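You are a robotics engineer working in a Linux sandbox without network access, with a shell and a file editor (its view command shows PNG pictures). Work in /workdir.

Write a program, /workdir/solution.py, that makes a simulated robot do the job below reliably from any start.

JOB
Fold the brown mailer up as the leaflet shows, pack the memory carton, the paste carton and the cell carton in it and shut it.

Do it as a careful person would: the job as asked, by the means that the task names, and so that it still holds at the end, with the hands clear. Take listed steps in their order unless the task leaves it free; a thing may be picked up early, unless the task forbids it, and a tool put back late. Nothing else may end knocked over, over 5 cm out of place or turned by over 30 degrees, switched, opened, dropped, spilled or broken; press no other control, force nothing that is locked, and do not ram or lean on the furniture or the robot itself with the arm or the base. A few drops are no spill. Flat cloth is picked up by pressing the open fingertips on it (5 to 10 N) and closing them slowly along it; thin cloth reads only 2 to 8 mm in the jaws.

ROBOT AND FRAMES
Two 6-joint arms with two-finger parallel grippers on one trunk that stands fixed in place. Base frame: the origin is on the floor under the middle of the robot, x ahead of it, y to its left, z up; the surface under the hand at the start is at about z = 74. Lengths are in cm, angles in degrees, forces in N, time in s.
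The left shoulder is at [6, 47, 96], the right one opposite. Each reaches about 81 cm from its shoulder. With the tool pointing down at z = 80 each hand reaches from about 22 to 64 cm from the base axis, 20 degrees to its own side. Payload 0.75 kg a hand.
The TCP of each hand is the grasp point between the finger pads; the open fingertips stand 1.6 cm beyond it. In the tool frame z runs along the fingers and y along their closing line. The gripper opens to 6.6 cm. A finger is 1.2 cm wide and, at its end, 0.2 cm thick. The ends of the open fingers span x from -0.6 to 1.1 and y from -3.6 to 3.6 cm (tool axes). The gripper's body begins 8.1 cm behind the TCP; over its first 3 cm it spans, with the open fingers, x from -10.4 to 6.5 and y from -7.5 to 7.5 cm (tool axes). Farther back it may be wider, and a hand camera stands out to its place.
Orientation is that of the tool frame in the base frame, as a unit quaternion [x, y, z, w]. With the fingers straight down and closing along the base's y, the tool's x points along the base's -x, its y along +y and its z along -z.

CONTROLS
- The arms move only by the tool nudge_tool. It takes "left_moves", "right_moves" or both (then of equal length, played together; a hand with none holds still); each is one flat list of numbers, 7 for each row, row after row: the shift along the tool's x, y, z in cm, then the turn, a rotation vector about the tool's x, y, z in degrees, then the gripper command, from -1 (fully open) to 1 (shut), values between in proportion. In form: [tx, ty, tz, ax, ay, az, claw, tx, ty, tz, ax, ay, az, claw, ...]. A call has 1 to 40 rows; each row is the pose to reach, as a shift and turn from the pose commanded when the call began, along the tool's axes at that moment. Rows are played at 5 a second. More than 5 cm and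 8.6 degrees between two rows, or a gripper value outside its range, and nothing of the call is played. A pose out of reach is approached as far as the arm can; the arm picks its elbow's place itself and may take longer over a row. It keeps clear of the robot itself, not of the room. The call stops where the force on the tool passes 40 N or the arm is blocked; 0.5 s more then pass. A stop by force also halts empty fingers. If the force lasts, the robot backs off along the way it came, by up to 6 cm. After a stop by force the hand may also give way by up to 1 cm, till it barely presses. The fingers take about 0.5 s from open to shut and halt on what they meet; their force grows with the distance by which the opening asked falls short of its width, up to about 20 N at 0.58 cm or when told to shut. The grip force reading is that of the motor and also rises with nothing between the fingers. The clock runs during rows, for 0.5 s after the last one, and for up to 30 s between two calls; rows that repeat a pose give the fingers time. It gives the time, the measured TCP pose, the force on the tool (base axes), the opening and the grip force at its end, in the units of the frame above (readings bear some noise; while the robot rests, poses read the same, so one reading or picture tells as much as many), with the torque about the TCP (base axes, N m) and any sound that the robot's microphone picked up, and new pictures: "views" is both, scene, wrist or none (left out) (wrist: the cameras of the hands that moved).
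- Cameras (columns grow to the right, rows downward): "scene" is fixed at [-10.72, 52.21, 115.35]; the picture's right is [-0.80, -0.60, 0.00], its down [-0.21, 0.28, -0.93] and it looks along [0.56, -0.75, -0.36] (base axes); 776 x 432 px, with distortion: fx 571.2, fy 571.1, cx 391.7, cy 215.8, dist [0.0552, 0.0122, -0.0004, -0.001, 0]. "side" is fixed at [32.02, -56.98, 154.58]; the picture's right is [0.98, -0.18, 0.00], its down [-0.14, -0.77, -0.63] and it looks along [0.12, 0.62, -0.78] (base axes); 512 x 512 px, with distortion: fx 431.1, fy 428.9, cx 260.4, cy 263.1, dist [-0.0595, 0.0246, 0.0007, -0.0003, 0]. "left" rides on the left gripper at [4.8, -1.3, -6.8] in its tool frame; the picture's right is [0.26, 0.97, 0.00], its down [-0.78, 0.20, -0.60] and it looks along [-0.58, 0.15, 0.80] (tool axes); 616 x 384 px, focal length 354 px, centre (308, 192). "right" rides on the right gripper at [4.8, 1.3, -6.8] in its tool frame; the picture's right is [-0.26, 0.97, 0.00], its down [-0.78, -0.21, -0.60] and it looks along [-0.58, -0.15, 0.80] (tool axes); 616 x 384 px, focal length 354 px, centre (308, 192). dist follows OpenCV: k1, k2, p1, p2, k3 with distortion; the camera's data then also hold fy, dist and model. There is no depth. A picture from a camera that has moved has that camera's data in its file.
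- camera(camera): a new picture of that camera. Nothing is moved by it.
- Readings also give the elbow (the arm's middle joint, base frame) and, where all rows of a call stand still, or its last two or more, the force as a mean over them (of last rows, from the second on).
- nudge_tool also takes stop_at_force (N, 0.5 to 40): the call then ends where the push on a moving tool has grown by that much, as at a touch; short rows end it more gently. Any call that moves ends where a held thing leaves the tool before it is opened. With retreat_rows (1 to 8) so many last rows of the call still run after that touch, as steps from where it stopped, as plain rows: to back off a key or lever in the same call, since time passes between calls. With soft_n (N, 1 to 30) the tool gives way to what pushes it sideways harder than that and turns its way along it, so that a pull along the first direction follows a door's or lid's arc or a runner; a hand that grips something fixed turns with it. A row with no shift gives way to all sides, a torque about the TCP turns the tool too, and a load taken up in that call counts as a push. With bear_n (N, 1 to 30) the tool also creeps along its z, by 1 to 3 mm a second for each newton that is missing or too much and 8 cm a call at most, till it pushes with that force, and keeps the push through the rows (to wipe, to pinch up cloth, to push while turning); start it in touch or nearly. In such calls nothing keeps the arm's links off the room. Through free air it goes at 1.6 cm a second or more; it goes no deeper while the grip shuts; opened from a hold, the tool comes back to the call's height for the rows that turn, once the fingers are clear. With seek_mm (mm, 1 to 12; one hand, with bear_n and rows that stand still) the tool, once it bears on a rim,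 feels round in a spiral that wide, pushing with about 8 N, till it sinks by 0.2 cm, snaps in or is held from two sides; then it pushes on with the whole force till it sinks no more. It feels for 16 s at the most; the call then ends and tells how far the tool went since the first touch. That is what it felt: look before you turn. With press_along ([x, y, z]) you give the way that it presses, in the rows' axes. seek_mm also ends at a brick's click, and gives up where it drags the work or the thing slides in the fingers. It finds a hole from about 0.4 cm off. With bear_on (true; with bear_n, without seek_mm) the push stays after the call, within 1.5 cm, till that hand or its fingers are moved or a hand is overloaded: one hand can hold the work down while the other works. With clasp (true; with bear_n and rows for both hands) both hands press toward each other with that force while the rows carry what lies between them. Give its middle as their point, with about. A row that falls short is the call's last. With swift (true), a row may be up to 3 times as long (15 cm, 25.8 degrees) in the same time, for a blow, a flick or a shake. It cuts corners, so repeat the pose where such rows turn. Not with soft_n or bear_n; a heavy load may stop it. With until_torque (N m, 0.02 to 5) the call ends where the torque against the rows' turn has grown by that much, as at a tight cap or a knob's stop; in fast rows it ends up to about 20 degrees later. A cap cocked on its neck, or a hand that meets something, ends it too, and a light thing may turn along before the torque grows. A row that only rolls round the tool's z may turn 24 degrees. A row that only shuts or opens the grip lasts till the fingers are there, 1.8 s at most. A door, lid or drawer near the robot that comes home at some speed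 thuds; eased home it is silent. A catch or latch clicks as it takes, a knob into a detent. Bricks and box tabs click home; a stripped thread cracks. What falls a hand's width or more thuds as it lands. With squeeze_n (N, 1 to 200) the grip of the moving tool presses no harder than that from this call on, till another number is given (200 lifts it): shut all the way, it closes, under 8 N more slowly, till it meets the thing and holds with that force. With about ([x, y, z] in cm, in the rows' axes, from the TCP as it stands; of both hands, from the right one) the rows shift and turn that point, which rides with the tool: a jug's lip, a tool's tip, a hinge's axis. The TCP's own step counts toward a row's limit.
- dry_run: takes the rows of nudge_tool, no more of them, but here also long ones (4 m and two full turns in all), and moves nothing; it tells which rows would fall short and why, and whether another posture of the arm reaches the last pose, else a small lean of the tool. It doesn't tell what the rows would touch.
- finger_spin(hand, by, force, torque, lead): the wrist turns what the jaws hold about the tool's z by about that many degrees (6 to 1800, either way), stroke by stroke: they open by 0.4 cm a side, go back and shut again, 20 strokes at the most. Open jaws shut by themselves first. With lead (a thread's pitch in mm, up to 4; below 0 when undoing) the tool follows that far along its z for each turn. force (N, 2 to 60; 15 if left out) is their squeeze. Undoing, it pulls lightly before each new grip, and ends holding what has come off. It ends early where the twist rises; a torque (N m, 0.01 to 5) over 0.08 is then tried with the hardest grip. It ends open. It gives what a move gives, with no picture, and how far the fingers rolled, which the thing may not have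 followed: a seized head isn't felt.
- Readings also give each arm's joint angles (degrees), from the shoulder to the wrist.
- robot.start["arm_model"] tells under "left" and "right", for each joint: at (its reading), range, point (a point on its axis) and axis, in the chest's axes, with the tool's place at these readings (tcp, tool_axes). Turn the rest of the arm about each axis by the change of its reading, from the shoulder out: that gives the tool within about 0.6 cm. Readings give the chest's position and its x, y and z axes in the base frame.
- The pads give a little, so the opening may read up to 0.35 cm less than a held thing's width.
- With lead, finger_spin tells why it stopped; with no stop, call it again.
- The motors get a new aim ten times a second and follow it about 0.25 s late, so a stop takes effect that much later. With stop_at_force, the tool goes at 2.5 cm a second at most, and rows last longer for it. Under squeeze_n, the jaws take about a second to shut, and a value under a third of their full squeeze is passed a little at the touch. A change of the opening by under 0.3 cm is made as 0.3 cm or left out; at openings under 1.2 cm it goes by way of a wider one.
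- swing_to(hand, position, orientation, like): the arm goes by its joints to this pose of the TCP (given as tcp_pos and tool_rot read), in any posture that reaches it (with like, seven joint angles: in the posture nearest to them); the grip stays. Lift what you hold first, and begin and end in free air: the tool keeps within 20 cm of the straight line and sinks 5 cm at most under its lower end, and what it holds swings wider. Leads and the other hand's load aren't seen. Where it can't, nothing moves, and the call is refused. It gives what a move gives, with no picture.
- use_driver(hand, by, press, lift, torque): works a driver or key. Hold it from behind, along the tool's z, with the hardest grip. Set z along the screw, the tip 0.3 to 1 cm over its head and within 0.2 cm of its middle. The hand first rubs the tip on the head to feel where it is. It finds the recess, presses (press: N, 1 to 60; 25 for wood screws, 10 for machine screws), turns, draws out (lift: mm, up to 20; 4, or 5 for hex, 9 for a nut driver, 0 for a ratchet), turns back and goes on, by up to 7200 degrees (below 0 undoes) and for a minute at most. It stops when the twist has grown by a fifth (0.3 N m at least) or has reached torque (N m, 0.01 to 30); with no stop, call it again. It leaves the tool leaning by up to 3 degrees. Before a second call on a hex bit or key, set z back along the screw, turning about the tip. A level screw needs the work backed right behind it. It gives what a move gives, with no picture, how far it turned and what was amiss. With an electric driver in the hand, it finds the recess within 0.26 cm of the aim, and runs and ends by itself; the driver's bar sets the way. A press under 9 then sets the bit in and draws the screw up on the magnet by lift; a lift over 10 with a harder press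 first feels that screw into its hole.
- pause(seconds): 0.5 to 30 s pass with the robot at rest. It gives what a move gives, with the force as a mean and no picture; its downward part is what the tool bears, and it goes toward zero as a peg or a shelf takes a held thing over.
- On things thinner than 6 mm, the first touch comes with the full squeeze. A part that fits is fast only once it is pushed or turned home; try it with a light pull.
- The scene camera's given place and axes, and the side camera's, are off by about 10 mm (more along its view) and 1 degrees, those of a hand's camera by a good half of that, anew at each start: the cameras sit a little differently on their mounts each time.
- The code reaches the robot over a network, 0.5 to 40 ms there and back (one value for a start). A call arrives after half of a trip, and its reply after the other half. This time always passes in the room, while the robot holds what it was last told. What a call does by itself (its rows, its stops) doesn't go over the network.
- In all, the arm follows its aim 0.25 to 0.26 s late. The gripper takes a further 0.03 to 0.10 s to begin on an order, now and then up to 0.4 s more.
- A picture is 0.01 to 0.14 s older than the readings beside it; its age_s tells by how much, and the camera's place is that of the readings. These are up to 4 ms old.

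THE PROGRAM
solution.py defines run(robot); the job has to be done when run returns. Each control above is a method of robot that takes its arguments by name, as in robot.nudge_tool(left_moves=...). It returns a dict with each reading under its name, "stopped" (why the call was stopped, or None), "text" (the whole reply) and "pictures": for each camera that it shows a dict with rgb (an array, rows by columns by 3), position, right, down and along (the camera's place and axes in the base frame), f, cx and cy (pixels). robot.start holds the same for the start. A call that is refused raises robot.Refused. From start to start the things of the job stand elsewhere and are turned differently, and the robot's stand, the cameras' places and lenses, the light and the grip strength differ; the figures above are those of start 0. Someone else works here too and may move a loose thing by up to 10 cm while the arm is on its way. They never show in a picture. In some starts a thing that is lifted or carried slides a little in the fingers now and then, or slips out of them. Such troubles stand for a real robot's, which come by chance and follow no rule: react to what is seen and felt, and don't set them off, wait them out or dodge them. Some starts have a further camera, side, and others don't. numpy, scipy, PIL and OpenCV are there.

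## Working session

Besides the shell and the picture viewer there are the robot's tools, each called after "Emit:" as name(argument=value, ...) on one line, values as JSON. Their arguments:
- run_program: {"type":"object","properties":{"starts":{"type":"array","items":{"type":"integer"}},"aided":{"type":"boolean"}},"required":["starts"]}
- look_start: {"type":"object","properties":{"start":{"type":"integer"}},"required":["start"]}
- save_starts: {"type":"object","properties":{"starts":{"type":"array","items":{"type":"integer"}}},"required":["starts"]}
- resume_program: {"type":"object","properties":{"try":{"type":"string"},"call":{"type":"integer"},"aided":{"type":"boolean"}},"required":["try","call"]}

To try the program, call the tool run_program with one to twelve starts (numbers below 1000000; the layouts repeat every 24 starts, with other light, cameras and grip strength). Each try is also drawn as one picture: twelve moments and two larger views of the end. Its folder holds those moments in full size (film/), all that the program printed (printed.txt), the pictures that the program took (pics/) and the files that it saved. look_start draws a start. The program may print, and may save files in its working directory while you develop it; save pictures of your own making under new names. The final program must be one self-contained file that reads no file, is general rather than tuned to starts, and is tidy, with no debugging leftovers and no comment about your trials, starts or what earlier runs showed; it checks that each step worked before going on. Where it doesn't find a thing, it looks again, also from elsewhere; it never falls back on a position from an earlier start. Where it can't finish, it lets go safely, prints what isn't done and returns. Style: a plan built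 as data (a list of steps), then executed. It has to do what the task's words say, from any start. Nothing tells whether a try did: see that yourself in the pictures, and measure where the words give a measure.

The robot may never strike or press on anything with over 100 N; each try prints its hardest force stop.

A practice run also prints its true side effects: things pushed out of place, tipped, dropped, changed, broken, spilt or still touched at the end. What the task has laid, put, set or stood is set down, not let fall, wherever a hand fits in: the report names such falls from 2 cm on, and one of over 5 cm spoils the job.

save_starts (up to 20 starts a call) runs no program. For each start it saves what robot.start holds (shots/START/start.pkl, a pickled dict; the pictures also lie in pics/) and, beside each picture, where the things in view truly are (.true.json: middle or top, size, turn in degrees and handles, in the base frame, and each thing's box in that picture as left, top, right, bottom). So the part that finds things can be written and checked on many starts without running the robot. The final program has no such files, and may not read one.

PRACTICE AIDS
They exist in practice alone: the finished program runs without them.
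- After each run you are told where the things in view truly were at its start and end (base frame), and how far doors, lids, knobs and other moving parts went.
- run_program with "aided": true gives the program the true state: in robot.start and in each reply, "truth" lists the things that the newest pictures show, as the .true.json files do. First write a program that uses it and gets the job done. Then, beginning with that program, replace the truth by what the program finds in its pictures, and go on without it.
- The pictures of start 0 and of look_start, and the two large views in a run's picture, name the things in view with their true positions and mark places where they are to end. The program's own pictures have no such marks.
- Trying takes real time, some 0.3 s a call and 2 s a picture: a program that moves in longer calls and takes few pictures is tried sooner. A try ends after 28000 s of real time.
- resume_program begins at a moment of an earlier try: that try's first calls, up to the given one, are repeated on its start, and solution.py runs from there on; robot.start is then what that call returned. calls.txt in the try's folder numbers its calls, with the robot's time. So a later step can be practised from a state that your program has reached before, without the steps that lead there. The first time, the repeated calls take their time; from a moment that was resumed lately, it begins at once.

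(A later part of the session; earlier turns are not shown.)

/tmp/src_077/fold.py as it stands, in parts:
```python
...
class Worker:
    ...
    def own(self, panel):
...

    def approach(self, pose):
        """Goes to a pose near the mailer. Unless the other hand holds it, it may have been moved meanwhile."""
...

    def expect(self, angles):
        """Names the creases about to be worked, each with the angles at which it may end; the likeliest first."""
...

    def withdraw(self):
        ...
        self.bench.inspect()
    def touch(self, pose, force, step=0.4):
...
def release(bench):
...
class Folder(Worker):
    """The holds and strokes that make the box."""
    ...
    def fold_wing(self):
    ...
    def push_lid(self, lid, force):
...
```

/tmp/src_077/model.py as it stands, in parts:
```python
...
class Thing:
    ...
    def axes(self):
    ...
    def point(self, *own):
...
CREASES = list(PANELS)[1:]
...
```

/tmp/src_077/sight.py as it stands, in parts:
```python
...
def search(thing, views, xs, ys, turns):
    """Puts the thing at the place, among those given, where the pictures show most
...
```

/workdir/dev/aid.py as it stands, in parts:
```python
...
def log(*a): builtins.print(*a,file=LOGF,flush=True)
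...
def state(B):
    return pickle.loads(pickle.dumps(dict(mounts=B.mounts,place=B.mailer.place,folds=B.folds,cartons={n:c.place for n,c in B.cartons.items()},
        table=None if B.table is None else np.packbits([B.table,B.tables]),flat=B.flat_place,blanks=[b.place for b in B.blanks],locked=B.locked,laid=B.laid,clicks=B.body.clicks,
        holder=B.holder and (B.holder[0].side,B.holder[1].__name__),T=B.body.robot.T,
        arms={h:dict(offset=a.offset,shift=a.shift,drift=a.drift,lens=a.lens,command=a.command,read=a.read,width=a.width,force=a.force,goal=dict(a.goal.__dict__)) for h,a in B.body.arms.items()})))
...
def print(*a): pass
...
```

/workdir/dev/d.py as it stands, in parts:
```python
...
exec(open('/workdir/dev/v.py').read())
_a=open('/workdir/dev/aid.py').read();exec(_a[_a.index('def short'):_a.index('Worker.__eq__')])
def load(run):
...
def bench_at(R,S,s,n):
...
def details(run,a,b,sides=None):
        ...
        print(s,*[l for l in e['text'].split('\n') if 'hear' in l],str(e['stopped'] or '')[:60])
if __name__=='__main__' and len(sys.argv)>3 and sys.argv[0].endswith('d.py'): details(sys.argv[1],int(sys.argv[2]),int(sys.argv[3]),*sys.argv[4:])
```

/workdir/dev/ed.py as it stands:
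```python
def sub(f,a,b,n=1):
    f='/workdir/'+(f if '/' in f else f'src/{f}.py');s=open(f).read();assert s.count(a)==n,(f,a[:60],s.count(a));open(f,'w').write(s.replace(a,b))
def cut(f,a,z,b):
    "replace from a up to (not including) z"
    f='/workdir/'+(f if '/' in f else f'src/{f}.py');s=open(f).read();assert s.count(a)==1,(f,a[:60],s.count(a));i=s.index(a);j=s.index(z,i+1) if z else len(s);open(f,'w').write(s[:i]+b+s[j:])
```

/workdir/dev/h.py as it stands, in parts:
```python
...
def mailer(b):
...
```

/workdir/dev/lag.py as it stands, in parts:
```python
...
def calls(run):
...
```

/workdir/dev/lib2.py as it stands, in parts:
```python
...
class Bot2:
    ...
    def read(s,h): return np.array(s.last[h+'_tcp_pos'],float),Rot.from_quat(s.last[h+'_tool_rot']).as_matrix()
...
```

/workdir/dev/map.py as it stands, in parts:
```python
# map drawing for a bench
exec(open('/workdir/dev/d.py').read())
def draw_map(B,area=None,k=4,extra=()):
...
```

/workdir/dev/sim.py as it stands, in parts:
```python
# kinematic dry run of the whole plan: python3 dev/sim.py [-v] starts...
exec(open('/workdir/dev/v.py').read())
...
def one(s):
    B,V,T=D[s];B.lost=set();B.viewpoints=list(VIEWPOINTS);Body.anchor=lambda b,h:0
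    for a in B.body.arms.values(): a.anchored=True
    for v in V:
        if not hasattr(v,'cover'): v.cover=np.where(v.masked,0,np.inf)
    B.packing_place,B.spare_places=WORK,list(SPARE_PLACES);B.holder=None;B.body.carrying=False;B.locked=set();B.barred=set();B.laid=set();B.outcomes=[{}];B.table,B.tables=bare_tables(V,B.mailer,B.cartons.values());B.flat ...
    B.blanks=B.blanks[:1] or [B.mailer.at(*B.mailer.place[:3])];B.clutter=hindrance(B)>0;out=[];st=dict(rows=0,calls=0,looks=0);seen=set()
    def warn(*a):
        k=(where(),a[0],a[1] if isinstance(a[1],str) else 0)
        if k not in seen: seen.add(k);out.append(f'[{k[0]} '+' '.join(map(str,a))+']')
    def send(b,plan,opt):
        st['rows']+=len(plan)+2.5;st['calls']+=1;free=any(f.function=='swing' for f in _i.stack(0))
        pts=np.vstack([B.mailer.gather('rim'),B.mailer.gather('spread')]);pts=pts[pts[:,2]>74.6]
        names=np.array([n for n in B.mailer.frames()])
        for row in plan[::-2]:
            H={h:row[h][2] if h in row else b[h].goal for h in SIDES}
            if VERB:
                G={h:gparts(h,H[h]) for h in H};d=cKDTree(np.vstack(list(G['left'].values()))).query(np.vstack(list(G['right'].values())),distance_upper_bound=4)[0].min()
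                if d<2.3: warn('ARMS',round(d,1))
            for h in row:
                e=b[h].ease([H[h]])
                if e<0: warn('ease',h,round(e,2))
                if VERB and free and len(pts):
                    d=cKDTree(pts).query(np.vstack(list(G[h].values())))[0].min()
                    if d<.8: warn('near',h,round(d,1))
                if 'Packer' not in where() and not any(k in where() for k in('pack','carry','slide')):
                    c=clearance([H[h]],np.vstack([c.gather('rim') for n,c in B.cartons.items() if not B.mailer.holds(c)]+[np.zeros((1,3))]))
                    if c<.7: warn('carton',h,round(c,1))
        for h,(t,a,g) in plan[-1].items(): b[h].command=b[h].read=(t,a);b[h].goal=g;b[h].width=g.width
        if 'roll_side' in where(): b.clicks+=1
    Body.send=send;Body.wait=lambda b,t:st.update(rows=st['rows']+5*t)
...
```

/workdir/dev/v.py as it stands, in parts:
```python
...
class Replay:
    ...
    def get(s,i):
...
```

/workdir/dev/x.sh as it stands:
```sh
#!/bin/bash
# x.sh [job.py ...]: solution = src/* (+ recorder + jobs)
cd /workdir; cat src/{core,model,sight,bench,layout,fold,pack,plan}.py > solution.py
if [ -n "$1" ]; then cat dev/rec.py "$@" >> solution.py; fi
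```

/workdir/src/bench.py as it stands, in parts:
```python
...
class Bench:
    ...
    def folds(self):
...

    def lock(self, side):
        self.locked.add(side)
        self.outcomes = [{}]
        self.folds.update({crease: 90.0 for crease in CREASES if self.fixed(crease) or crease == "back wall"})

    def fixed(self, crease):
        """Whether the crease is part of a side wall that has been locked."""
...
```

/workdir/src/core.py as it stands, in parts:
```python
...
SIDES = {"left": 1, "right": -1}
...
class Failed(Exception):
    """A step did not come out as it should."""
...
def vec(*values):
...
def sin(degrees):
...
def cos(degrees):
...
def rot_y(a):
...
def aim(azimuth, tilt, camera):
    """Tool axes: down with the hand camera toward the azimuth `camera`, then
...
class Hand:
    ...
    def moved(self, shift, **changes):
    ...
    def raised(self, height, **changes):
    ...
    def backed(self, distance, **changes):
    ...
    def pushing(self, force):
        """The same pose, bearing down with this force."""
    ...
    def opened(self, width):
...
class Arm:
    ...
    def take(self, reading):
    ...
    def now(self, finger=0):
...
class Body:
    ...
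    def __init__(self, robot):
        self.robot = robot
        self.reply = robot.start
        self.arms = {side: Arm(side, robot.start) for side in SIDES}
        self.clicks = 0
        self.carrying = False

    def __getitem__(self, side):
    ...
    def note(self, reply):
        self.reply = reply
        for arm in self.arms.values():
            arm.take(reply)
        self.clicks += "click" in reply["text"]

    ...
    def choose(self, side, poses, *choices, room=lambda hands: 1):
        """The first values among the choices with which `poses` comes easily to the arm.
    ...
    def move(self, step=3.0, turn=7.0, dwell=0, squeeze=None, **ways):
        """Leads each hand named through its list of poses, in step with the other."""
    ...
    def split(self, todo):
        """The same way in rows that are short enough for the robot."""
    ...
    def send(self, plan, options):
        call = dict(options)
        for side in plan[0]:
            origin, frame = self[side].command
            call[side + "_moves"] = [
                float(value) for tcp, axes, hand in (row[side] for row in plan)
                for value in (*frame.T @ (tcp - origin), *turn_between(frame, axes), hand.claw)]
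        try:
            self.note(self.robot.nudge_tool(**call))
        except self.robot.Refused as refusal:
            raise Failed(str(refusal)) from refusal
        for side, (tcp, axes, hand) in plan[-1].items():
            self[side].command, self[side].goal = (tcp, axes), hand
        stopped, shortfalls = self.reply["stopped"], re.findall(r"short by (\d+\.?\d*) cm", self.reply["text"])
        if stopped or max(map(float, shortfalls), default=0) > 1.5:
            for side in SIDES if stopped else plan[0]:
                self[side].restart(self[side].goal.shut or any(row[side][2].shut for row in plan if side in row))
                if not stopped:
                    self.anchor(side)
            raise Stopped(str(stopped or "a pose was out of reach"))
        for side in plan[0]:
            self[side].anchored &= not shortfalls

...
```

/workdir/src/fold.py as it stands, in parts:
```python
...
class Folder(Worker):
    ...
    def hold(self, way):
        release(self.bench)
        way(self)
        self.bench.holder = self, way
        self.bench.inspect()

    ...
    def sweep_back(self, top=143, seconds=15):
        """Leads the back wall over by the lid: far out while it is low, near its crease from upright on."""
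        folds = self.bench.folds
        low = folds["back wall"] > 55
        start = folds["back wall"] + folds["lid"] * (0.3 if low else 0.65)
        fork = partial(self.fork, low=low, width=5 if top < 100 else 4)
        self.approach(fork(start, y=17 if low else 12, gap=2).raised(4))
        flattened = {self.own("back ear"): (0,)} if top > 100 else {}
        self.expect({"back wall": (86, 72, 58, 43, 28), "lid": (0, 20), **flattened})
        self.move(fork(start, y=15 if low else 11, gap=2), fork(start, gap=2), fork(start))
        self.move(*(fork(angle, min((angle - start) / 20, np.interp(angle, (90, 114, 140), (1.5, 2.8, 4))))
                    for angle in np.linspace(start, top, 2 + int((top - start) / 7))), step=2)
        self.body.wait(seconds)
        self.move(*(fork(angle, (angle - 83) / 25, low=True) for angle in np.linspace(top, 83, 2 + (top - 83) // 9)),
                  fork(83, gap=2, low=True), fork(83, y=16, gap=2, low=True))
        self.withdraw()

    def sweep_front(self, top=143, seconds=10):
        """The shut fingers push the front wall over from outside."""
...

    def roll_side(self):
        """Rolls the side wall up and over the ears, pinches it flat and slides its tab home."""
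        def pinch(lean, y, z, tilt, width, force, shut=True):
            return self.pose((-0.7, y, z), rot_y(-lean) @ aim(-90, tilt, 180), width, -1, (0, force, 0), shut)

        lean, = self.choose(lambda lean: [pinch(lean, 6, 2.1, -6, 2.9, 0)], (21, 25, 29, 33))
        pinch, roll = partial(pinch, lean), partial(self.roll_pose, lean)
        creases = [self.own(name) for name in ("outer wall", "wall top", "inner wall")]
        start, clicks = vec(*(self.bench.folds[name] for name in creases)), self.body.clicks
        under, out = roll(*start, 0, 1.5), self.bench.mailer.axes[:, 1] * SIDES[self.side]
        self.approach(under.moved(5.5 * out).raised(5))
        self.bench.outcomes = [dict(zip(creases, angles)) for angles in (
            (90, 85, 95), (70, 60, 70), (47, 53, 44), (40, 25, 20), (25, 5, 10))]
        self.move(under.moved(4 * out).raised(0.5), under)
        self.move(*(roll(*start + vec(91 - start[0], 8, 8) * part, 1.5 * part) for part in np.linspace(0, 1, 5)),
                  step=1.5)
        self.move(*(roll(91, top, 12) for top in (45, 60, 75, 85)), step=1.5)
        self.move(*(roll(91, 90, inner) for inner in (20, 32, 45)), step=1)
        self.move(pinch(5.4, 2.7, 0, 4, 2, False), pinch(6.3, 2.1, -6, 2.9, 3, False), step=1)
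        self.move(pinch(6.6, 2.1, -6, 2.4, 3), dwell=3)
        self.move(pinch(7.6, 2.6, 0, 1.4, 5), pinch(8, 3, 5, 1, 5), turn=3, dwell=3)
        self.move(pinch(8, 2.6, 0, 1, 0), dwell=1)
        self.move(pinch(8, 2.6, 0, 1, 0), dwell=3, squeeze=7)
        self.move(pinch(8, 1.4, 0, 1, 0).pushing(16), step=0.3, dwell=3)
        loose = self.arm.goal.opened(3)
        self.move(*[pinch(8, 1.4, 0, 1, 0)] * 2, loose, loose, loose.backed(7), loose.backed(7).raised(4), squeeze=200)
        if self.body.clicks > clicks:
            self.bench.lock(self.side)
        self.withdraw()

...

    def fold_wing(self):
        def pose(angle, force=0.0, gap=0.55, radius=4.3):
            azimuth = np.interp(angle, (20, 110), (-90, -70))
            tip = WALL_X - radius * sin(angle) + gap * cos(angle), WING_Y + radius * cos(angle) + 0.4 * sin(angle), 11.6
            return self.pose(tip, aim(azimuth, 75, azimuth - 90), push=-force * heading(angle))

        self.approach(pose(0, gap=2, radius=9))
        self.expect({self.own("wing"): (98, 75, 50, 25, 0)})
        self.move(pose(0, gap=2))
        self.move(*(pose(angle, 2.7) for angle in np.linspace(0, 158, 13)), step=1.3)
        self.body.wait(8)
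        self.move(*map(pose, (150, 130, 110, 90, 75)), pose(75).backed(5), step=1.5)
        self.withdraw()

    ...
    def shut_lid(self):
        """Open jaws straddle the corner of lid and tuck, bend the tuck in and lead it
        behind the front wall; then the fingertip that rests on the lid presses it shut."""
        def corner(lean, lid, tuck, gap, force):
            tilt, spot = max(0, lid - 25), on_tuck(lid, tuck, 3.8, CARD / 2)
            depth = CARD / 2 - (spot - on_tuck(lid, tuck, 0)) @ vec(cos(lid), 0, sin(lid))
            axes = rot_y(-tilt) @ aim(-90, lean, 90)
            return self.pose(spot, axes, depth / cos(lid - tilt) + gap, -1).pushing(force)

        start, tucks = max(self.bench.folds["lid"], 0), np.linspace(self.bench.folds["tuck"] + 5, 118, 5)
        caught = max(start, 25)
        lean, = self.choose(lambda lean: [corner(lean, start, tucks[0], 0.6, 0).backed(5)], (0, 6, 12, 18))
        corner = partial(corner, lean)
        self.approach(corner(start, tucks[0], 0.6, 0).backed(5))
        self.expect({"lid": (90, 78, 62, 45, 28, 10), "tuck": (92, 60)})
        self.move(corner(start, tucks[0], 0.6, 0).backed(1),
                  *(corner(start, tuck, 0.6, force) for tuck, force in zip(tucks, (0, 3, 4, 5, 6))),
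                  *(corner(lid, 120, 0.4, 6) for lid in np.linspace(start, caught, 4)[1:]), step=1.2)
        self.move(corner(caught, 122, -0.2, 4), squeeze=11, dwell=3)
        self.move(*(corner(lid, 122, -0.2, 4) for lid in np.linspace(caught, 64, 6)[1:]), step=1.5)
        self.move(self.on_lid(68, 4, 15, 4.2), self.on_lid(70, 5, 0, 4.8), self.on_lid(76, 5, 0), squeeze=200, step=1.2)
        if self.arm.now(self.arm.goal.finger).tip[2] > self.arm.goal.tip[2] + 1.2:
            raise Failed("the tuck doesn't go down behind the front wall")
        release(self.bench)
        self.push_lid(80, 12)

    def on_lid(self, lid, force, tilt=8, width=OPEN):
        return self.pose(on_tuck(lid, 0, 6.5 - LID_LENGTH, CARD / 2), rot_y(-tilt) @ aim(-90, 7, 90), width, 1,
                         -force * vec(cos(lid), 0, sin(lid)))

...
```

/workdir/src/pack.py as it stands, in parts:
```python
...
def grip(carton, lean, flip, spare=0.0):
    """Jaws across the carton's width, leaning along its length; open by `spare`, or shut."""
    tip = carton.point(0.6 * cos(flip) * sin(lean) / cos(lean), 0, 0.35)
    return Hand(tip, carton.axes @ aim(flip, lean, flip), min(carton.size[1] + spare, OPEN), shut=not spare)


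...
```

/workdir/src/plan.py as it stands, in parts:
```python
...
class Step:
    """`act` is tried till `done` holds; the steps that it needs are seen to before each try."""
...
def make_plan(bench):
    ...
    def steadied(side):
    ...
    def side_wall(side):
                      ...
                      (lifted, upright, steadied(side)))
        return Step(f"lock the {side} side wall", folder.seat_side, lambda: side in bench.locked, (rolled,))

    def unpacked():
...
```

```bash
cd /workdir && python3 dev/d.py 078_start227 325 346 | cut -c1-200; echo; python3 dev/d.py 078_start227 375 386 | cut -c1-200; grep -c "heard: click" runs/07[2-8]*/log.txt | awk -F: '{c[$2]++; if($2!=2) print $0} END{for(k in c) print k, c[k]}'; grep -l "lock the" runs/07[2-8]*/log.txt
```

```text
#325 M41.5,-8.7,-2 RBE=88 BW=87 ROW=26 RWT=11 RIW=8 RFE=92 LBE=92 FW=89 LFE=100 |r10 w0.0 [-1.0,-23.8,9.5] F[1,-1,4] 
#326 M41.5,-8.7,-2 |r4 w0.0 [-0.8,-18.2,4.6] F[-6,-1,4] 
#327 M41.5,-8.7,-2 ROW=85 RWT=17 RIW=11 |r9 w0.0 [-1.0,-7.8,10.5] F[-3,-2,-1] 
#328 M41.5,-8.7,-2 ROW=83 RWT=86 RIW=21 |r5 w6.0 [-1.0,-4.4,5.9] [-0.4,-10.2,4.3] F[-6,-6,4] 
#329 M41.5,-8.7,-2 ROW=87 RWT=72 RIW=70 RFE=89 |r3 w4.5 [-0.8,-5.4,3.5] [-0.7,-9.9,3.0] F[-5,-3,3] 
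#330 M41.5,-8.7,-2 ROW=89 RWT=86 RIW=79 |r3 w3.0 [-0.5,-6.8,2.3] [-0.6,-9.8,2.6] F[-5,-4,5] 
#331 M41.6,-8.7,-2 RWT=69 RIW=111 |r4 w0.9 [-0.5,-7.9,2.4] [-0.5,-8.9,2.5] F[1,5,8] 
#332 M41.2,-9.2,-5,t1 RWT=62 RIW=118 |r7 w0.9 [-0.5,-7.9,2.6] [-0.5,-8.8,2.5] F[2,16,-12] 
#333 M41.4,-9.0,-3,t1 RWT=64 RIW=116 |r2 w0.8 [-0.6,-7.9,2.5] [-0.6,-8.8,2.5] F[-6,-8,5] 
#334 M41.4,-9.0,-3,t1 |r4 w0.9 [-0.6,-7.9,2.5] [-0.6,-8.8,2.5] F[-7,-7,4] 
#335 M41.3,-9.1,-4 RWT=80 RIW=100 |r7 w0.9 [-0.8,-7.8,0.9] [-0.8,-8.7,0.9] F[1,1,14] 
#336 M41.4,-9.0,-3 RWT=78 FW=87 |r12 w3.0 [-3.1,-6.7,11.8] [-3.0,-9.7,11.8] F[0,0,-6] 
#337 M41.4,-9.0,-3 |r20 w6.6 [-5.1,-20.1,19.3] [-0.7,-24.3,16.9] F[9,2,-2] 
#342 M41.4,-9.0,-3 |r16 w0.0 [0.0,-8.5,12.6] F[-5,-6,1] 
#343 M41.4,-9.0,-3 |r2 w0.0 [0.0,-8.4,8.3] F[0,1,4] 
#344 M41.4,-9.0,-3 |r6 w0.0 [-0.4,-8.7,6.4] F[-1,-4,14] 
#345 M41.4,-9.0,-3 |r4 w0.0 [-0.4,-8.7,6.4] F[3,-1,15] 
#346 M41.4,-9.0,-3 |r5 w0.0 [0.1,-8.5,12.6] F[1,1,-7] 

#375 M41.5,-9.3,-3 RBE=89 BW=86 ROW=90 RWT=77 RIW=102 RFE=90 LBE=92 FW=89 LOW=65 LFE=100 LWT=4 LIW=2 |l6 w0.0 [-0.9,24.0,9.1] F[3,0,3] 
#376 M41.5,-9.3,-3 LOW=31 |l4 w0.0 [-1.1,18.4,4.0] F[-6,5,4] 
#377 M41.5,-9.3,-3 LOW=90 LWT=10 LIW=7 |l9 w0.0 [-1.2,7.7,10.2] F[-8,9,3] 
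#378 M41.5,-9.3,-3 LOW=85 LWT=91 LIW=16 |l5 w6.0 [-0.6,10.1,4.2] [-1.2,4.3,5.7] F[-7,11,5] 
#379 M41.5,-9.3,-3 LBE=89 LOW=88 LFE=89 LWT=83 LIW=64 |l3 w4.2 [-0.8,9.8,2.7] [-0.9,5.6,3.1] F[-8,11,4] 
#380 M41.5,-9.3,-3 LWT=95 LIW=68 |l3 w3.0 [-0.6,9.7,2.7] [-0.5,6.6,2.4] F[-9,8,4] 
#381 M41.6,-9.3,-3 LOW=90 LWT=69 LIW=111 |l4 w0.9 [-0.5,8.8,2.6] [-0.4,7.9,2.5] F[5,-14,5] 
#382 M41.1,-8.8,-1 LWT=65 LIW=115 |l7 w0.9 [-0.5,8.8,2.6] [-0.5,7.9,2.6] F[7,-23,-10] 
#383 M41.4,-9.0,-2 LWT=67 LIW=113 |l2 w0.8 [-0.5,8.7,2.5] [-0.5,7.9,2.5] F[-10,14,4] 
#384 M41.4,-9.0,-2 |l4 w0.9 [-0.5,8.8,2.5] [-0.5,7.9,2.5] F[-9,14,3] 
#385 M41.3,-8.9,-1 LWT=83 LIW=98 |l7 w0.9 [-1.0,8.8,0.8] [-0.9,7.9,0.8] F[3,-2,18] heard: click 
#386 M41.4,-9.1,-2 |l12 w3.0 [-3.2,9.9,11.9] [-3.3,6.8,11.9] F[0,-1,-7] 
runs/076_start208/log.txt:0
runs/078_start227/log.txt:1
0 1
1 1
2 44
runs/078_start227/log.txt
```

```bash
cd /workdir && cat > /tmp/l1.py <<'EOF'
import sys,io,contextlib
_d=open('/workdir/dev/d.py').read();exec(_d[:_d.index("if __name__")])
for f in sorted(glob.glob('/workdir/runs/07[68]*/log.txt'))+sorted(glob.glob('/workdir/runs/075*/log.txt')):
    run=f.split('/')[-2];t=open(f).read();m=re.search(r'^#(\d+) shut the lid\n(.*)',t,re.M)
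    if not m or 'INJECTED MISS (\'T' in m[2]: continue
    n=int(m[1]);R,S=load(run);calls=[e[0] for e in R.log if e[0]>n and e[1]=='nudge_tool'][:3];s=S['states'][n]
    o=io.StringIO()
    with contextlib.redirect_stdout(o): details(run,calls[0],calls[2])
    L=o.getvalue().strip().split('\n');g=lambda l:' '.join(re.findall(r'\b(?:L|T|BW)=-?\d+',l))
    print(run[:3],run[-3:],f"est L{s['folds']['lid']:.0f} T{s['folds']['tuck']:.0f} BW{s['folds']['back wall']:.0f} |",g(L[0]),L[0].split('|')[-1].split(' F')[0][4:],'||',g(L[1]),L[1].split('|')[-1][4:],'||',g(L[2]),L[2].split('|')[-1].split(' ')[1])
EOF
OMP_NUM_THREADS=1 python3 /tmp/l1.py
```

```text
076 204 est L0 T57 BW90 | BW=90 T=57 w4.0 [1.6,0.1,23.2] [5.6,0.2,23.2] || L=16 T=117 w4.3 [-1.1,-0.1,12.7] [3.2,-0.1,12.8] F[12,11,6]  || L=19 T=122 w3.6
076 205 est L2 T57 BW90 | BW=90 T=57 w4.1 [1.4,0.1,23.2] [5.5,0.1,23.2] || L=17 T=118 w4.2 [-1.0,0.0,12.7] [3.2,0.1,12.8] F[11,11,5]  || L=20 T=122 w3.6
076 210 est L2 T55 BW90 | BW=90 T=56 w4.0 [1.4,0.3,23.4] [5.4,0.3,23.4] || L=16 T=118 w4.2 [-1.0,0.0,12.8] [3.2,0.0,12.8] F[12,11,6]  || L=20 T=121 w3.7
078 227 est L4 T53 BW88 | BW=89 L=2 T=57 w3.9 [1.0,0.1,23.3] [4.9,0.1,23.3] || L=7 T=89 w4.1 [0.3,0.2,16.0] [4.4,0.2,16.2] F[6,5,31]  || L=10 T=85 w3.7
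078 237 est L2 T57 BW89 | BW=89 T=57 w4.1 [1.2,0.1,23.2] [5.3,0.2,23.2] || BW=91 L=15 T=118 w4.2 [-1.0,-0.1,12.8] [3.2,-0.1,12.9] F[11,12,5]  || L=18 T=121 w3.7
078 240 est L2 T54 BW90 | BW=90 L=2 T=57 w3.9 [1.3,0.1,23.5] [5.2,0.1,23.4] || L=16 T=118 w4.3 [-1.0,-0.1,12.7] [3.2,-0.1,12.8] F[10,11,5]  || L=19 T=123 w3.7
078 245 est L1 T57 BW89 | BW=89 T=57 w4.1 [1.4,0.2,23.1] [5.4,0.3,23.1] || BW=91 L=15 T=121 w4.2 [-1.0,-0.0,12.8] [3.2,-0.0,12.8] F[11,11,4]  || L=19 T=124 w3.6
078 250 est L-0 T56 BW89 | BW=90 T=59 w4.0 [2.0,0.2,23.6] [5.9,0.3,23.6] || BW=91 L=16 T=120 w4.2 [-1.0,-0.2,12.6] [3.2,-0.1,12.6] F[11,10,4]  || L=20 T=123 w3.7
078 251 est L1 T56 BW89 | BW=90 T=57 w4.0 [1.5,0.3,23.4] [5.5,0.3,23.4] || L=16 T=119 w4.2 [-1.0,-0.1,12.7] [3.2,-0.0,12.8] F[10,11,4]  || L=20 T=122 w3.7
078 255 est L2 T54 BW90 | T=57 L=2 BW=90 w3.9 [1.3,0.1,23.2] [5.2,0.1,23.2] || T=120 L=16 w4.2 [-1.0,-0.1,12.6] [3.2,-0.1,12.7] F[11,11,6]  || T=124 L=19 w3.7
078 261 est L1 T56 BW90 | BW=90 T=57 w4.0 [1.5,0.1,23.1] [5.5,0.2,23.1] || BW=91 L=15 T=119 w4.2 [-0.9,-0.0,12.7] [3.3,0.0,12.8] F[11,11,5]  || L=19 T=122 w3.7
075 192 est L2 T55 BW89 | BW=90 L=2 T=57 w4.0 [1.4,0.3,23.2] [5.4,0.3,23.2] || L=17 T=118 w4.2 [-0.9,-0.0,12.7] [3.3,0.0,12.7] F[10,10,4]  || BW=91 L=21 T=121 w3.7
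075 193 est L1 T55 BW90 | BW=90 T=56 w4.0 [1.4,-0.0,23.2] [5.4,0.0,23.2] || L=19 T=119 w4.3 [-1.1,-0.1,12.6] [3.2,-0.1,12.6] F[12,11,4]  || L=22 T=123 w3.7
075 196 est L0 T55 BW90 | BW=90 T=58 w4.0 [1.8,0.2,23.2] [5.8,0.3,23.2] || BW=91 L=15 T=120 w4.2 [-0.9,-0.1,12.7] [3.3,-0.0,12.7] F[8,7,2]  || L=17 T=126 w3.6
075 197 est L0 T57 BW89 | BW=89 T=58 w4.0 [1.8,0.2,23.2] [5.8,0.2,23.2] || BW=91 L=15 T=123 w4.2 [-0.8,-0.1,12.6] [3.4,-0.2,12.7] F[11,11,4]  || L=17 T=127 w3.7
075 198 est L-1 T54 BW90 | BW=90 T=58 w3.9 [1.8,0.2,23.3] [5.7,0.2,23.3] || BW=91 L=16 T=118 w4.3 [-1.0,-0.1,12.7] [3.3,-0.0,12.8] F[11,10,3]  || L=20 T=121 w3.8
075 202 est L1 T53 BW90 | BW=90 T=58 w3.9 [1.6,0.4,23.4] [5.5,0.4,23.4] || BW=91 L=15 T=121 w4.3 [-0.9,0.0,12.6] [3.4,0.0,12.7] F[11,11,4]  || L=18 T=124 w3.7
075 209 est L2 T52 BW90 | BW=90 T=56 w3.9 [1.4,0.2,23.4] [5.3,0.2,23.4] || L=18 T=118 w4.3 [-1.2,-0.1,12.7] [3.1,-0.1,12.7] F[10,11,5]  || L=21 T=122 w3.7
```

```bash
cd /workdir && cat > /tmp/raw.py <<'EOF'
_d=open('/workdir/dev/d.py').read();exec(_d[:_d.index("if __name__")])
run,a,b=sys.argv[1],int(sys.argv[2]),int(sys.argv[3]);R,S=load(run);t=min(S['tracks'],key=lambda t:abs(t['n']-a));B=bench_at(R,S,t['state'],a)
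for n,name,k,e,T in R.log:
    if a<=n<=b and name!='camera':
        s=f'#{n} {name[:5]}'
        for h in SIDES:
            if h+'_moves' in k or k.get('hand')==h:
                A=B.body[h];A.take(e);H=A.now();s+=f" |{h[0]}{len(k.get(h+'_moves',[]))//7} w{A.width:.1f} tip{H.tip.round(1).tolist()} z{H.axes[:,2].round(2).tolist()} F{A.force.round().astype(int).tolist()} q{np.round(e[h+'_joint angles']).astype(int).tolist()}"
        print(s.replace(', ',','),str(e['stopped'] or '')[:30])
EOF
export OMP_NUM_THREADS=1; python3 /tmp/raw.py 078_start245 90 97;python3 /tmp/raw.py 078_start245 105 111;  python3 /tmp/raw.py 078_start245 121 128; python3 /tmp/raw.py 078_start245 138 146
```

```text
#90 nudge |l8 w6.6 tip[36.1,39.9,97.9] z[0.01,-0.26,-0.97] F[8,-1,0] q[4,-9,0,114,13,73,-41] 
#91 nudge |r26 w5.8 tip[44.9,9.7,80.3] z[0.06,0.71,-0.71] F[-9,-10,4] q[49,57,0,57,42,34,110] 
#93 nudge |r3 w5.8 tip[45.1,10.8,76.7] z[0.06,0.7,-0.71] F[-10,-12,5] q[49,64,0,51,43,34,111] 
#94 nudge |r5 w5.8 tip[45.2,10.8,74.4] z[0.05,0.7,-0.71] F[-9,-12,9] q[49,66,0,49,44,32,109] 
#95 nudge |r5 w3.5 tip[45.1,11.0,74.4] z[0.05,0.7,-0.71] F[0,-2,1] q[50,67,0,49,44,33,109] stopped in row 1 (right hand):
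#96 nudge |r8 w6.5 tip[44.8,5.9,84.7] z[0.06,0.71,-0.7] F[10,11,-6] q[46,46,0,69,46,35,105] 
#97 swing |r0 w6.5 tip[44.8,5.9,84.6] z[0.06,0.71,-0.7] F[4,5,-3] q[46,46,0,69,46,35,106] 
#105 nudge |l8 w6.6 tip[36.3,40.2,98.1] z[0.01,-0.26,-0.96] F[8,0,1] q[4,-8,0,113,13,74,-42] 
#106 nudge |r26 w5.8 tip[44.9,10.5,80.3] z[0.05,0.71,-0.71] F[-10,-11,5] q[49,58,0,54,41,35,113] 
#108 nudge |r3 w5.8 tip[45.2,10.8,76.7] z[0.06,0.7,-0.71] F[-4,-6,4] q[50,63,0,51,42,33,111] 
#109 nudge |r5 w5.8 tip[45.3,10.9,74.4] z[0.06,0.7,-0.71] F[-5,-6,6] q[50,67,0,49,44,32,109] 
#110 nudge |r5 w3.5 tip[45.3,11.1,74.4] z[0.07,0.71,-0.7] F[-2,-4,5] q[50,67,0,49,44,32,109] 
#111 nudge |r4 w3.5 tip[45.1,10.8,77.4] z[0.06,0.7,-0.71] F[15,17,-8] q[50,62,0,51,41,34,113] 
#121 nudge |l8 w0.0 tip[44.9,-0.8,80.4] z[0.14,-0.53,-0.84] F[-4,5,2] q[46,45,0,75,26,33,25] |r8 w0.0 tip[36.5,-18.8,80.2] z[0.14,0.53,-0.84] F[1,0,3] q[33,18,0,126,62,22,-28] 
#125 nudge |l2 w0.0 tip[44.7,-0.7,75.7] z[0.13,-0.52,-0.84] F[-6,7,4] q[46,50,0,75,29,30,21] |r2 w0.0 tip[36.3,-18.8,75.8] z[0.14,0.53,-0.84] F[-3,-3,4] q[33,26,0,126,80,20,-48] 
#126 nudge |l6 w0.0 tip[44.7,-0.6,74.3] z[0.14,-0.51,-0.85] F[2,-2,12] q[46,51,0,74,30,28,19] |r6 w0.0 tip[36.4,-18.8,74.3] z[0.14,0.52,-0.85] F[0,-1,15] q[33,28,0,126,84,18,-53] 
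#127 nudge |l12 w0.0 tip[44.3,-0.5,74.6] z[0.13,-0.51,-0.85] F[-9,9,4] q[46,50,0,76,30,28,18] |r12 w0.0 tip[37.0,-18.8,74.5] z[0.15,0.52,-0.84] F[2,2,0] q[33,28,0,126,84,18,-53] stopped in row 3 (right hand):
#128 nudge |r8 w0.0 tip[35.8,-22.5,85.1] z[0.16,0.52,-0.84] F[7,4,-4] q[28,6,0,130,48,27,-17] 
#138 nudge |l8 w0.0 tip[44.7,-0.7,80.3] z[0.14,-0.53,-0.84] F[-7,9,3] q[46,44,0,75,26,33,25] |r8 w0.0 tip[36.6,-18.6,80.2] z[0.14,0.53,-0.84] F[0,0,4] q[33,18,0,126,62,21,-28] 
#142 nudge |l2 w0.0 tip[44.8,-0.7,75.9] z[0.14,-0.53,-0.84] F[-3,2,4] q[46,49,0,75,30,29,20] |r2 w0.0 tip[36.4,-18.6,75.8] z[0.13,0.52,-0.84] F[-4,-3,5] q[33,26,0,126,78,20,-46] 
#143 nudge |l6 w0.0 tip[44.6,-0.4,74.3] z[0.14,-0.51,-0.85] F[-1,1,13] q[46,51,0,75,29,28,19] |r6 w0.0 tip[36.6,-18.8,74.3] z[0.14,0.51,-0.85] F[0,0,10] q[33,28,0,126,83,18,-52] 
#144 nudge |l12 w0.0 tip[36.0,-1.1,74.3] z[0.1,-0.52,-0.85] F[9,-3,2] q[53,44,0,90,37,20,16] |r12 w0.0 tip[46.2,-18.8,74.3] z[0.16,0.51,-0.85] F[-13,-4,15] q[26,37,0,106,56,24,-29] 
#145 nudge |l5 w0.0 tip[37.9,-0.6,80.5] z[0.15,-0.53,-0.84] F[3,-4,-6] q[52,36,0,90,28,24,26] |r5 w0.0 tip[46.0,-18.6,80.4] z[0.14,0.53,-0.84] F[0,1,-6] q[26,28,0,106,46,31,-16] 
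#146 nudge |l9 w6.6 tip[36.9,11.0,92.0] z[-0.04,-0.45,-0.89] F[9,-8,-3] q[40,16,0,97,25,53,-14] |r9 w6.6 tip[36.8,-30.9,92.2] z[-0.04,0.45,-0.89] F[9,4,-2] q[13,0,0,118,27,59,-45] 
```

```bash
cd /workdir && cat > /tmp/e3.py <<'EOF'
exec(open('/workdir/dev/ed.py').read())
sub('pack','''    tip = carton.point(0.6 * cos(flip) * sin(lean) / cos(lean), 0, 0.35)
''','''    height = max(0.35, 0.2 + 0.6 * abs(sin(lean)))
    tip = carton.point((0.95 - height) * cos(flip) * sin(lean) / cos(lean), 0, height)
''')
sub('core','        self.clicks = 0\n        self.carrying = False\n','        self.clicked = self.carrying = False\n')
sub('core','self.clicks += "click"','self.clicked |= "click"')
sub('bench','''    def lock(self, side):
        self.locked.add(side)
        self.outcomes = [{}]
        self.folds.update({crease: 90.0 for crease in CREASES if self.fixed(crease) or crease == "back wall"})
''','''    def listen(self, side):
        """A click tells that the side wall which is being worked on has locked."""
        if self.body.clicked:
            self.locked.add(side)
            self.body.clicked, self.outcomes = False, [{}]
            self.folds.update({crease: 90.0 for crease in CREASES if self.fixed(crease) or crease == "back wall"})
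''')
cut('fold','    def roll_side(self):','    def fold_wing(self):','''    def pinch_pose(self, lean, y, z, tilt, width, force=0.0, shut=True):
        """Jaws round the rolled side wall, given by the fingertip that is inside the box."""
        return self.pose((-0.7, y, z), rot_y(-lean) @ aim(-90, tilt, 180), width, -1, (0, force, 0), shut)

    def side_lean(self):
        return self.choose(lambda lean: [self.pinch_pose(lean, 6, 2.1, -6, 2.9)], (21, 25, 29, 33))[0]

    def roll_side(self):
        """Rolls the side wall up and over the ears, and slides its tab home."""
        lean = self.side_lean()
        pinch, roll = partial(self.pinch_pose, lean), partial(self.roll_pose, lean)
        creases = [self.own(name) for name in ("outer wall", "wall top", "inner wall")]
        start = vec(*(self.bench.folds[name] for name in creases))
        under, out = roll(*start, 0, 1.5), self.bench.mailer.axes[:, 1] * SIDES[self.side]
        self.approach(under.moved(5.5 * out).raised(5))
        self.bench.outcomes = [dict(zip(creases, angles)) for angles in (
            (90, 85, 95), (70, 60, 70), (47, 53, 44), (40, 25, 20), (25, 5, 10))]
        self.move(under.moved(4 * out).raised(0.5), under)
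        self.move(*(roll(*start + vec(91 - start[0], 8, 8) * part, 1.5 * part) for part in np.linspace(0, 1, 5)),
                  step=1.5)
        self.move(*(roll(91, top, 12) for top in (45, 60, 75, 85)), step=1.5)
        self.move(*(roll(91, 90, inner) for inner in (20, 32, 45)), step=1)
        self.slide_tab(pinch, 7)

    def slide_tab(self, pinch, squeeze):
        """Pinches the rolled wall flat; the pads then slide down it and draw its tab into the slot."""
        self.move(pinch(5.4, 2.7, 0, 4, 2, False), pinch(6.3, 2.1, -6, 2.9, 3, False), step=1)
        self.move(pinch(6.6, 2.1, -6, 2.4, 3), dwell=3)
        self.move(pinch(7.6, 2.6, 0, 1.4, 5), pinch(8, 3, 5, 1, 5), turn=3, dwell=3)
        self.move(pinch(8, 2.6, 0, 1), dwell=1)
        self.move(pinch(8, 2.6, 0, 1), dwell=3, squeeze=squeeze)
        self.move(pinch(8, 1.4, 0, 1).pushing(2 * squeeze + 2), step=0.3, dwell=3)
        loose = self.arm.goal.opened(3)
        self.move(*[pinch(8, 1.4, 0, 1)] * 2, loose, loose, loose.backed(7), loose.backed(7).raised(4), squeeze=200)
        self.bench.listen(self.side)
        self.withdraw()

    def pinch_side(self):
        """Slides the tab of a rolled wall home with a harder grip."""
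        pinch = partial(self.pinch_pose, self.side_lean())
        self.approach(pinch(5.4, 2.7, 0, 4.6, shut=False).backed(7).raised(4))
        self.move(pinch(5.4, 2.7, 0, 4.6, shut=False).backed(5))
        self.slide_tab(pinch, 10)

    def press_top(self):
        """Bears on the rolled wall's top and goes across it to its inner edge, under which the tab is."""
        def pose(y):
            return self.pose((0, y, 6.7), rot_y(-21) @ aim(-90, 0, 180))

        self.approach(pose(8.7).raised(6))
        self.touch(pose(8.7), 10)
        self.move(pose(7.6).pushing(14), step=0.15, dwell=2)
        self.move(pose(7.4), pose(7.4).raised(6), step=1.5)
        self.bench.listen(self.side)
        self.withdraw()

''')
sub('plan','''        return Step(f"lock the {side} side wall", folder.seat_side, lambda: side in bench.locked, (rolled,))
''','''        strokes = cycle((folder.press_top, folder.pinch_side))
        return Step(f"lock the {side} side wall", lambda: next(strokes)(), lambda: side in bench.locked,
                    (rolled, replace(steadied(side), done=lambda: side in bench.locked or steadied(side).done())), 4)
''')
cut('fold','''        start, tucks = max(self.bench.folds["lid"], 0)''','''        release(self.bench)
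        self.push_lid(80, 12)''','''        folds = self.bench.folds
        start, tucks = max(folds["lid"] + 1.6 * (folds["back wall"] - 90), 0), np.linspace(folds["tuck"] + 5, 118, 5)
        caught = max(start, 25)
        lean, = self.choose(lambda lean: [corner(lean, start, tucks[0], 1.5, 0).backed(5)], (0, 6, 12, 18))
        corner = partial(corner, lean)
        self.approach(corner(start, tucks[0], 1.5, 0).backed(5))
        self.expect({"lid": (90, 78, 62, 45, 28, 10), "tuck": (92, 60)})
        self.move(corner(start, tucks[0], 1.5, 0).backed(1),
                  *(corner(start, *stage) for stage in zip(tucks, (1.5, 1.5, 1.4, 1.2, 0.7), (0, 3, 4, 5, 6))),
                  *(corner(lid, 120, 0.4, 6) for lid in np.linspace(start, caught, 4)[1:]), step=1.2)
        self.feel_depth("the fingers don't go down round the lid's corner")
        self.move(corner(caught, 122, -0.2, 4), squeeze=11, dwell=3)
        self.move(*(corner(lid, 122, -0.2, 4) for lid in np.linspace(caught, 64, 6)[1:]), step=1.5)
        self.move(self.on_lid(68, 4, 15, 4.2), self.on_lid(70, 5, 0, 4.8), self.on_lid(76, 5, 0), squeeze=200, step=1.2)
        self.feel_depth("the tuck doesn't go down behind the front wall")
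''')
sub('fold','''    def on_lid(self, lid, force''','''    def feel_depth(self, trouble):
        if self.arm.now(self.arm.goal.finger).tip[2] > self.arm.goal.tip[2] + 1.2:
            raise Failed(trouble)

    def on_lid(self, lid, force''')
sub('dev/aid.py','clicks=B.body.clicks,','')
sub('dev/sim.py',"b.clicks+=1","b.clicked=True")
sub('dev/sim.py',"B.body.carrying=False;","B.body.carrying=B.body.clicked=False;")
EOF
python3 /tmp/e3.py && grep -n "import" src/core.py && grep -n "clicks" src/*.py dev/*.py | cut -c1-100
```

```text
2:import re
3:from contextlib import contextmanager, suppress
4:from copy import copy
5:from dataclasses import dataclass, field, replace
6:from functools import partial
7:from itertools import product
8:from typing import Callable
10:import cv2
11:import numpy as np
12:from scipy.ndimage import map_coordinates
13:from scipy.spatial.distance import cdist
14:from scipy.spatial.transform import Rotation
dev/core_old.py:280:        self.clicks = 0
dev/core_old.py:290:        self.clicks += "click" in reply["text"]
```

```bash
cd /workdir && python3 - <<'EOF'
exec(open('/workdir/dev/ed.py').read())
sub('core','from itertools import product','from itertools import cycle, product')
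sub('plan','(rolled, replace(steadied(side), done=lambda: side in bench.locked or steadied(side).done())), 4)','(rolled, steadied(side)), 4)')
EOF
cat > /tmp/cfg.py <<'EOF'
RESUME=('078_start227',341)
def job(B): Folder(B,'right').press_top()
EOF
dev/x.sh /tmp/cfg.py dev/aid.py
```

```text
(no output)
```

Emit:
resume_program(try="078_start227", call=341, aided=true)

```text
start 227: the program ran to its end; ended at 684 s after 11 calls; force stops 0; side effects: wj mailer front is still touched; picture: runs/079_start227/film.png
truly, at the start (base frame, cm): brown mailer middle [45.0, -25.1, 74.1], turned -153.0 degrees; memory carton middle [25.7, -5.9, 74.8], turned 119.0 degrees; brown mailer inside top [45.2, -25.5, 74.3], turned -153.0 degrees; paste carton middle [36.5, 3.0, 74.9], turned -98.0 degrees; cell carton middle [48.9, -0.4, 74.8], turned 79.0 degrees; brown mailer right back ear middle [39.1, -37.2, 74.1], turned to 0.0 degrees (shut 90.0, open 0.0); brown mailer right lid wing middle [43.4, -44.3, 74.1], turned to 0.0 degrees (shut 90.0, open 0.0); brown mailer back wall middle [48.7, -32.5, 74.1], turned to -0.0 degrees (shut 90.0, open 0.0); brown mailer right outer wall middle [34.3, -30.5, 74.1], turned to -0.0 degrees (shut 90.0, open 0.0); brown mailer lid middle [52.4, -39.8, 74.1], turned to -0.0 degrees (shut 90.0, open 0.0); brown mailer right wall top middle [31.2, -32.1, 74.1], turned to -0.0 degrees (shut 90.0, open 0.0); brown mailer right inner wall middle [28.1, -33.6, 74.1], turned to -0.0 degrees (shut 90.0, open 0.0); brown mailer tuck flap middle [55.9, -46.7, 74.1], turned to -0.0 degrees (shut 90.0, open 0.0); brown mailer right front ear middle [31.7, -22.6, 74.1], turned to -0.0 degrees (shut 90.0, open 0.0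); brown mailer left back ear middle [58.3, -27.6, 74.1], turned to 0.0 degrees (shut 90.0, open 0.0); brown mailer left lid wing middle [61.3, -35.3, 74.1], turned to 0.0 degrees (shut 90.0, open 0.0)
truly, at the end (base frame, cm): brown mailer middle [41.8, -8.6, 74.2], turned -91.0 degrees; memory carton middle [29.2, -43.7, 74.8], turned 179.0 degrees; brown mailer inside top [42.2, -8.6, 74.3], turned -91.0 degrees; paste carton middle [26.7, 1.6, 74.9], turned -118.0 degrees; cell carton middle [68.4, -45.5, 74.8], turned 38.0 degrees; brown mailer front wall middle [36.6, -8.5, 77.3], turned to 88.1 degrees (shut 90.0, open 0.0); brown mailer left front ear middle [38.9, -0.4, 77.2], turned to 100.5 degrees (shut 90.0, open 0.0); brown mailer left back ear middle [45.0, -0.2, 77.3], turned to 91.7 degrees (shut 90.0, open 0.0); brown mailer left outer wall middle [42.0, 3.4, 74.2], turned to 0.5 degrees (shut 90.0, open 0.0); brown mailer back wall middle [47.2, -8.7, 77.3], turned to 86.3 degrees (shut 90.0, open 0.0); brown mailer right front ear middle [38.7, -17.0, 77.2], turned to 89.5 degrees (shut 90.0, open 0.0); brown mailer lid middle [47.7, -8.7, 85.4], turned to 0.2 degrees (shut 90.0, open 0.0); brown mailer right inner wall middle [41.7, -16.7, 77.6], turned to 104.6 degrees (shut 90.0, open 0.0); brown mailer right wall top middle [41.7, -17.1, 80.5], turned to 74.5 degrees (shut 90.0, open 0.0); brown mailer right outer wall middle [41.7, -17.4, 77.3], turned to 89.7 degrees (shut 90.0, open 0.0); brown mailer left wall top middle [42.1, 6.9, 74.2], turned to 0.9 degrees (shut 90.0, open 0.0)
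truly, parts that move: brown mailer right back ear turns from 90 (shut) to 0 (open) degrees: 0 at the start, -24.3 to 149.3 on the way, 91 at the end; brown mailer right lid wing turns from 90 (shut) to 0 (open) degrees: 0 at the start, 0 to 1.3 on the way, 1.2 at the end; brown mailer back wall turns from 90 (shut) to 0 (open) degrees: -0 at the start, -0 to 92.7 on the way, 86.3 at the end; brown mailer right outer wall turns from 90 (shut) to 0 (open) degrees: -0 at the start, -0 to 90.4 on the way, 89.7 at the end; brown mailer lid turns from 90 (shut) to 0 (open) degrees: -0 at the start, -0 to 12.5 on the way, 0.2 at the end; brown mailer right wall top turns from 90 (shut) to 0 (open) degrees: -0 at the start, -0 to 86.4 on the way, 74.5 at the end; brown mailer right inner wall turns from 90 (shut) to 0 (open) degrees: -0 at the start, -0 to 117.7 on the way, 104.6 at the end; brown mailer tuck flap turns from 90 (shut) to 0 (open) degrees: -0 at the start, -0 to 0.2 on the way, 0.2 at the end
END
```

```bash
cd /workdir && cat runs/079_start227/log.txt | cut -c1-200; python3 dev/d.py 079_start227 342 352 | cut -c1-200; ls runs/079_start227/pics | tail -8; python3 - <<'EOF'
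import cv2,glob,numpy as np
f=sorted(glob.glob('/workdir/runs/079_start227/pics/*.png'))[-4:]
ims=[cv2.resize(cv2.imread(x),(776,484)) for x in f]
while len(ims)<4: ims.append(ims[0]*0)
cv2.imwrite('/tmp/m.png',np.vstack([np.hstack(ims[:2]),np.hstack(ims[2:])]))
EOF
```

```text
  #352 t684 cpu1.0 M[41.8,-8.6,-1.0] e[-0.3,0.1,-0.0] FW=88 BW=86 LFE=100 LBE=92 RFE=90(+3) ROW=90 RWT=74(+10) RIW=105(-11) 
#352 END
#342 M41.4,-9.0,-3 RBE=89 BW=87 ROW=90 RWT=78 RIW=101 RFE=89 LBE=92 FW=87 LFE=100 
#343 M41.4,-9.0,-3 |r16 w0.0 [0.1,-8.8,12.6] F[-5,-6,1] 
#344 M41.4,-9.0,-3 |r2 w0.0 [0.1,-8.7,8.3] F[1,1,4] 
#345 M41.4,-9.0,-3 |r6 w0.0 [-0.8,-9.3,5.6] F[2,1,5] 
#346 M41.5,-8.9,-3 RBE=91 RWT=76 RIW=103 RFE=91 |r10 w0.0 [-0.9,-9.3,5.5] F[-10,-15,15] 
#347 M41.8,-8.6,-1 RWT=74 RIW=105 |r7 w0.0 [-0.6,-7.8,12.7] F[1,1,-6] 
#348 M41.8,-8.6,-1 |r19 w6.6 [-6.3,-20.3,19.3] [-2.0,-24.7,16.8] F[9,3,-2] 
394_scene.json
394_scene.png
395_right.json
395_right.png
396_left.json
396_left.png
397_side.json
397_side.png
```

View /tmp/m.png

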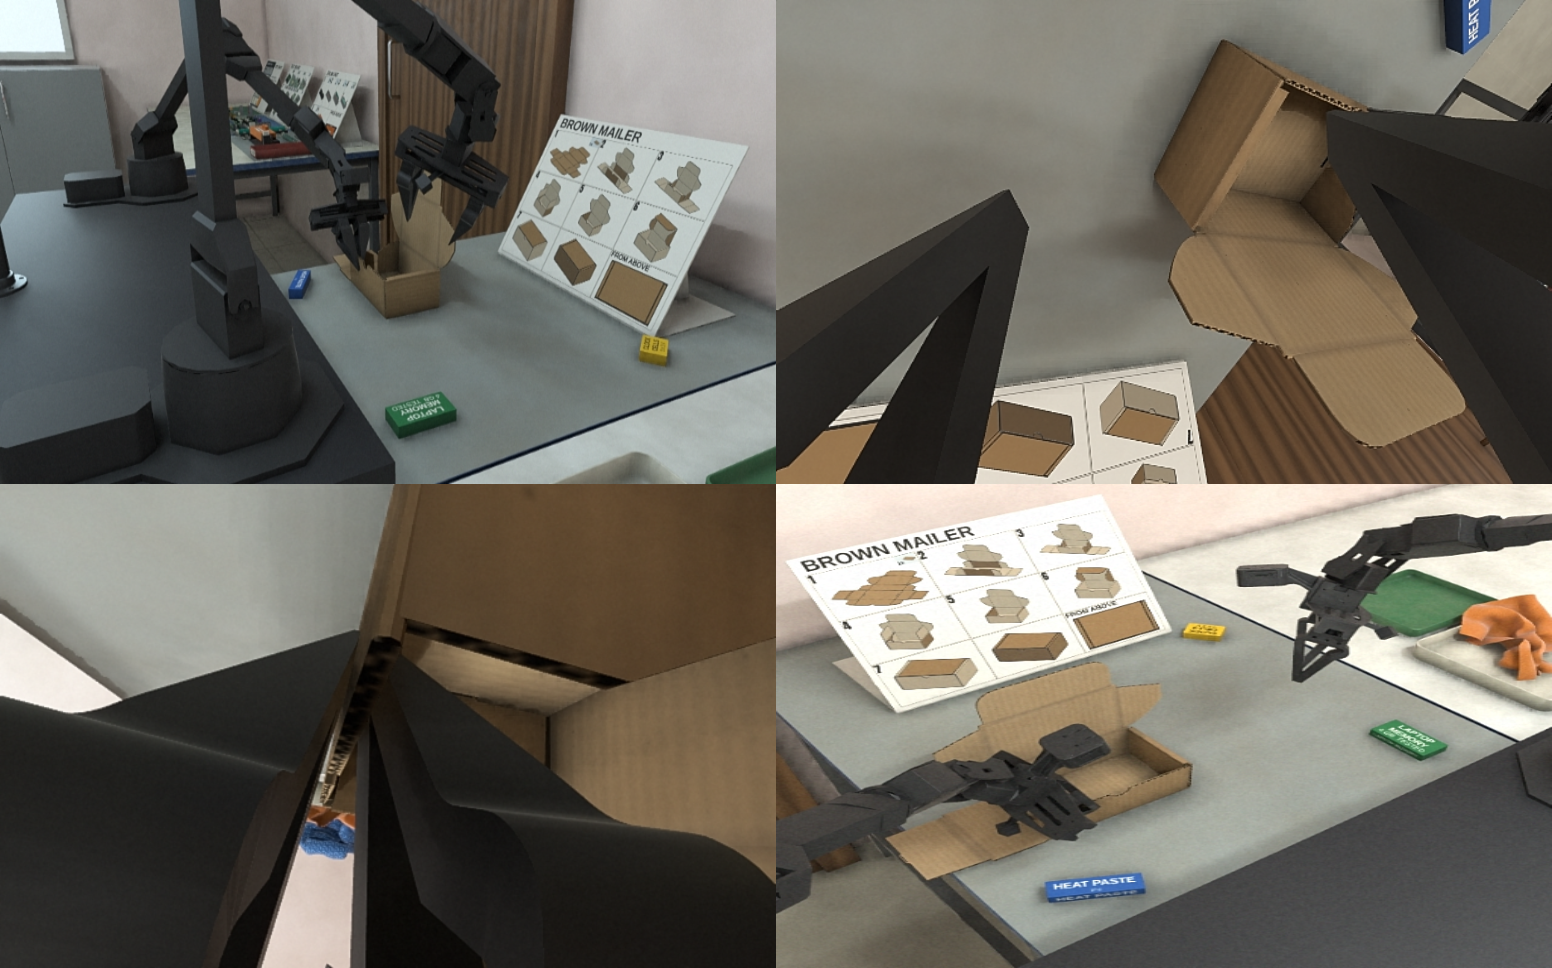

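```bash
cd /workdir && cat > /tmp/cfg.py <<'EOF'
RESUME=('078_start227',341)
def job(B): Folder(B,'right').pinch_side()
EOF
dev/x.sh /tmp/cfg.py dev/aid.py
```

```text
(no output)
```

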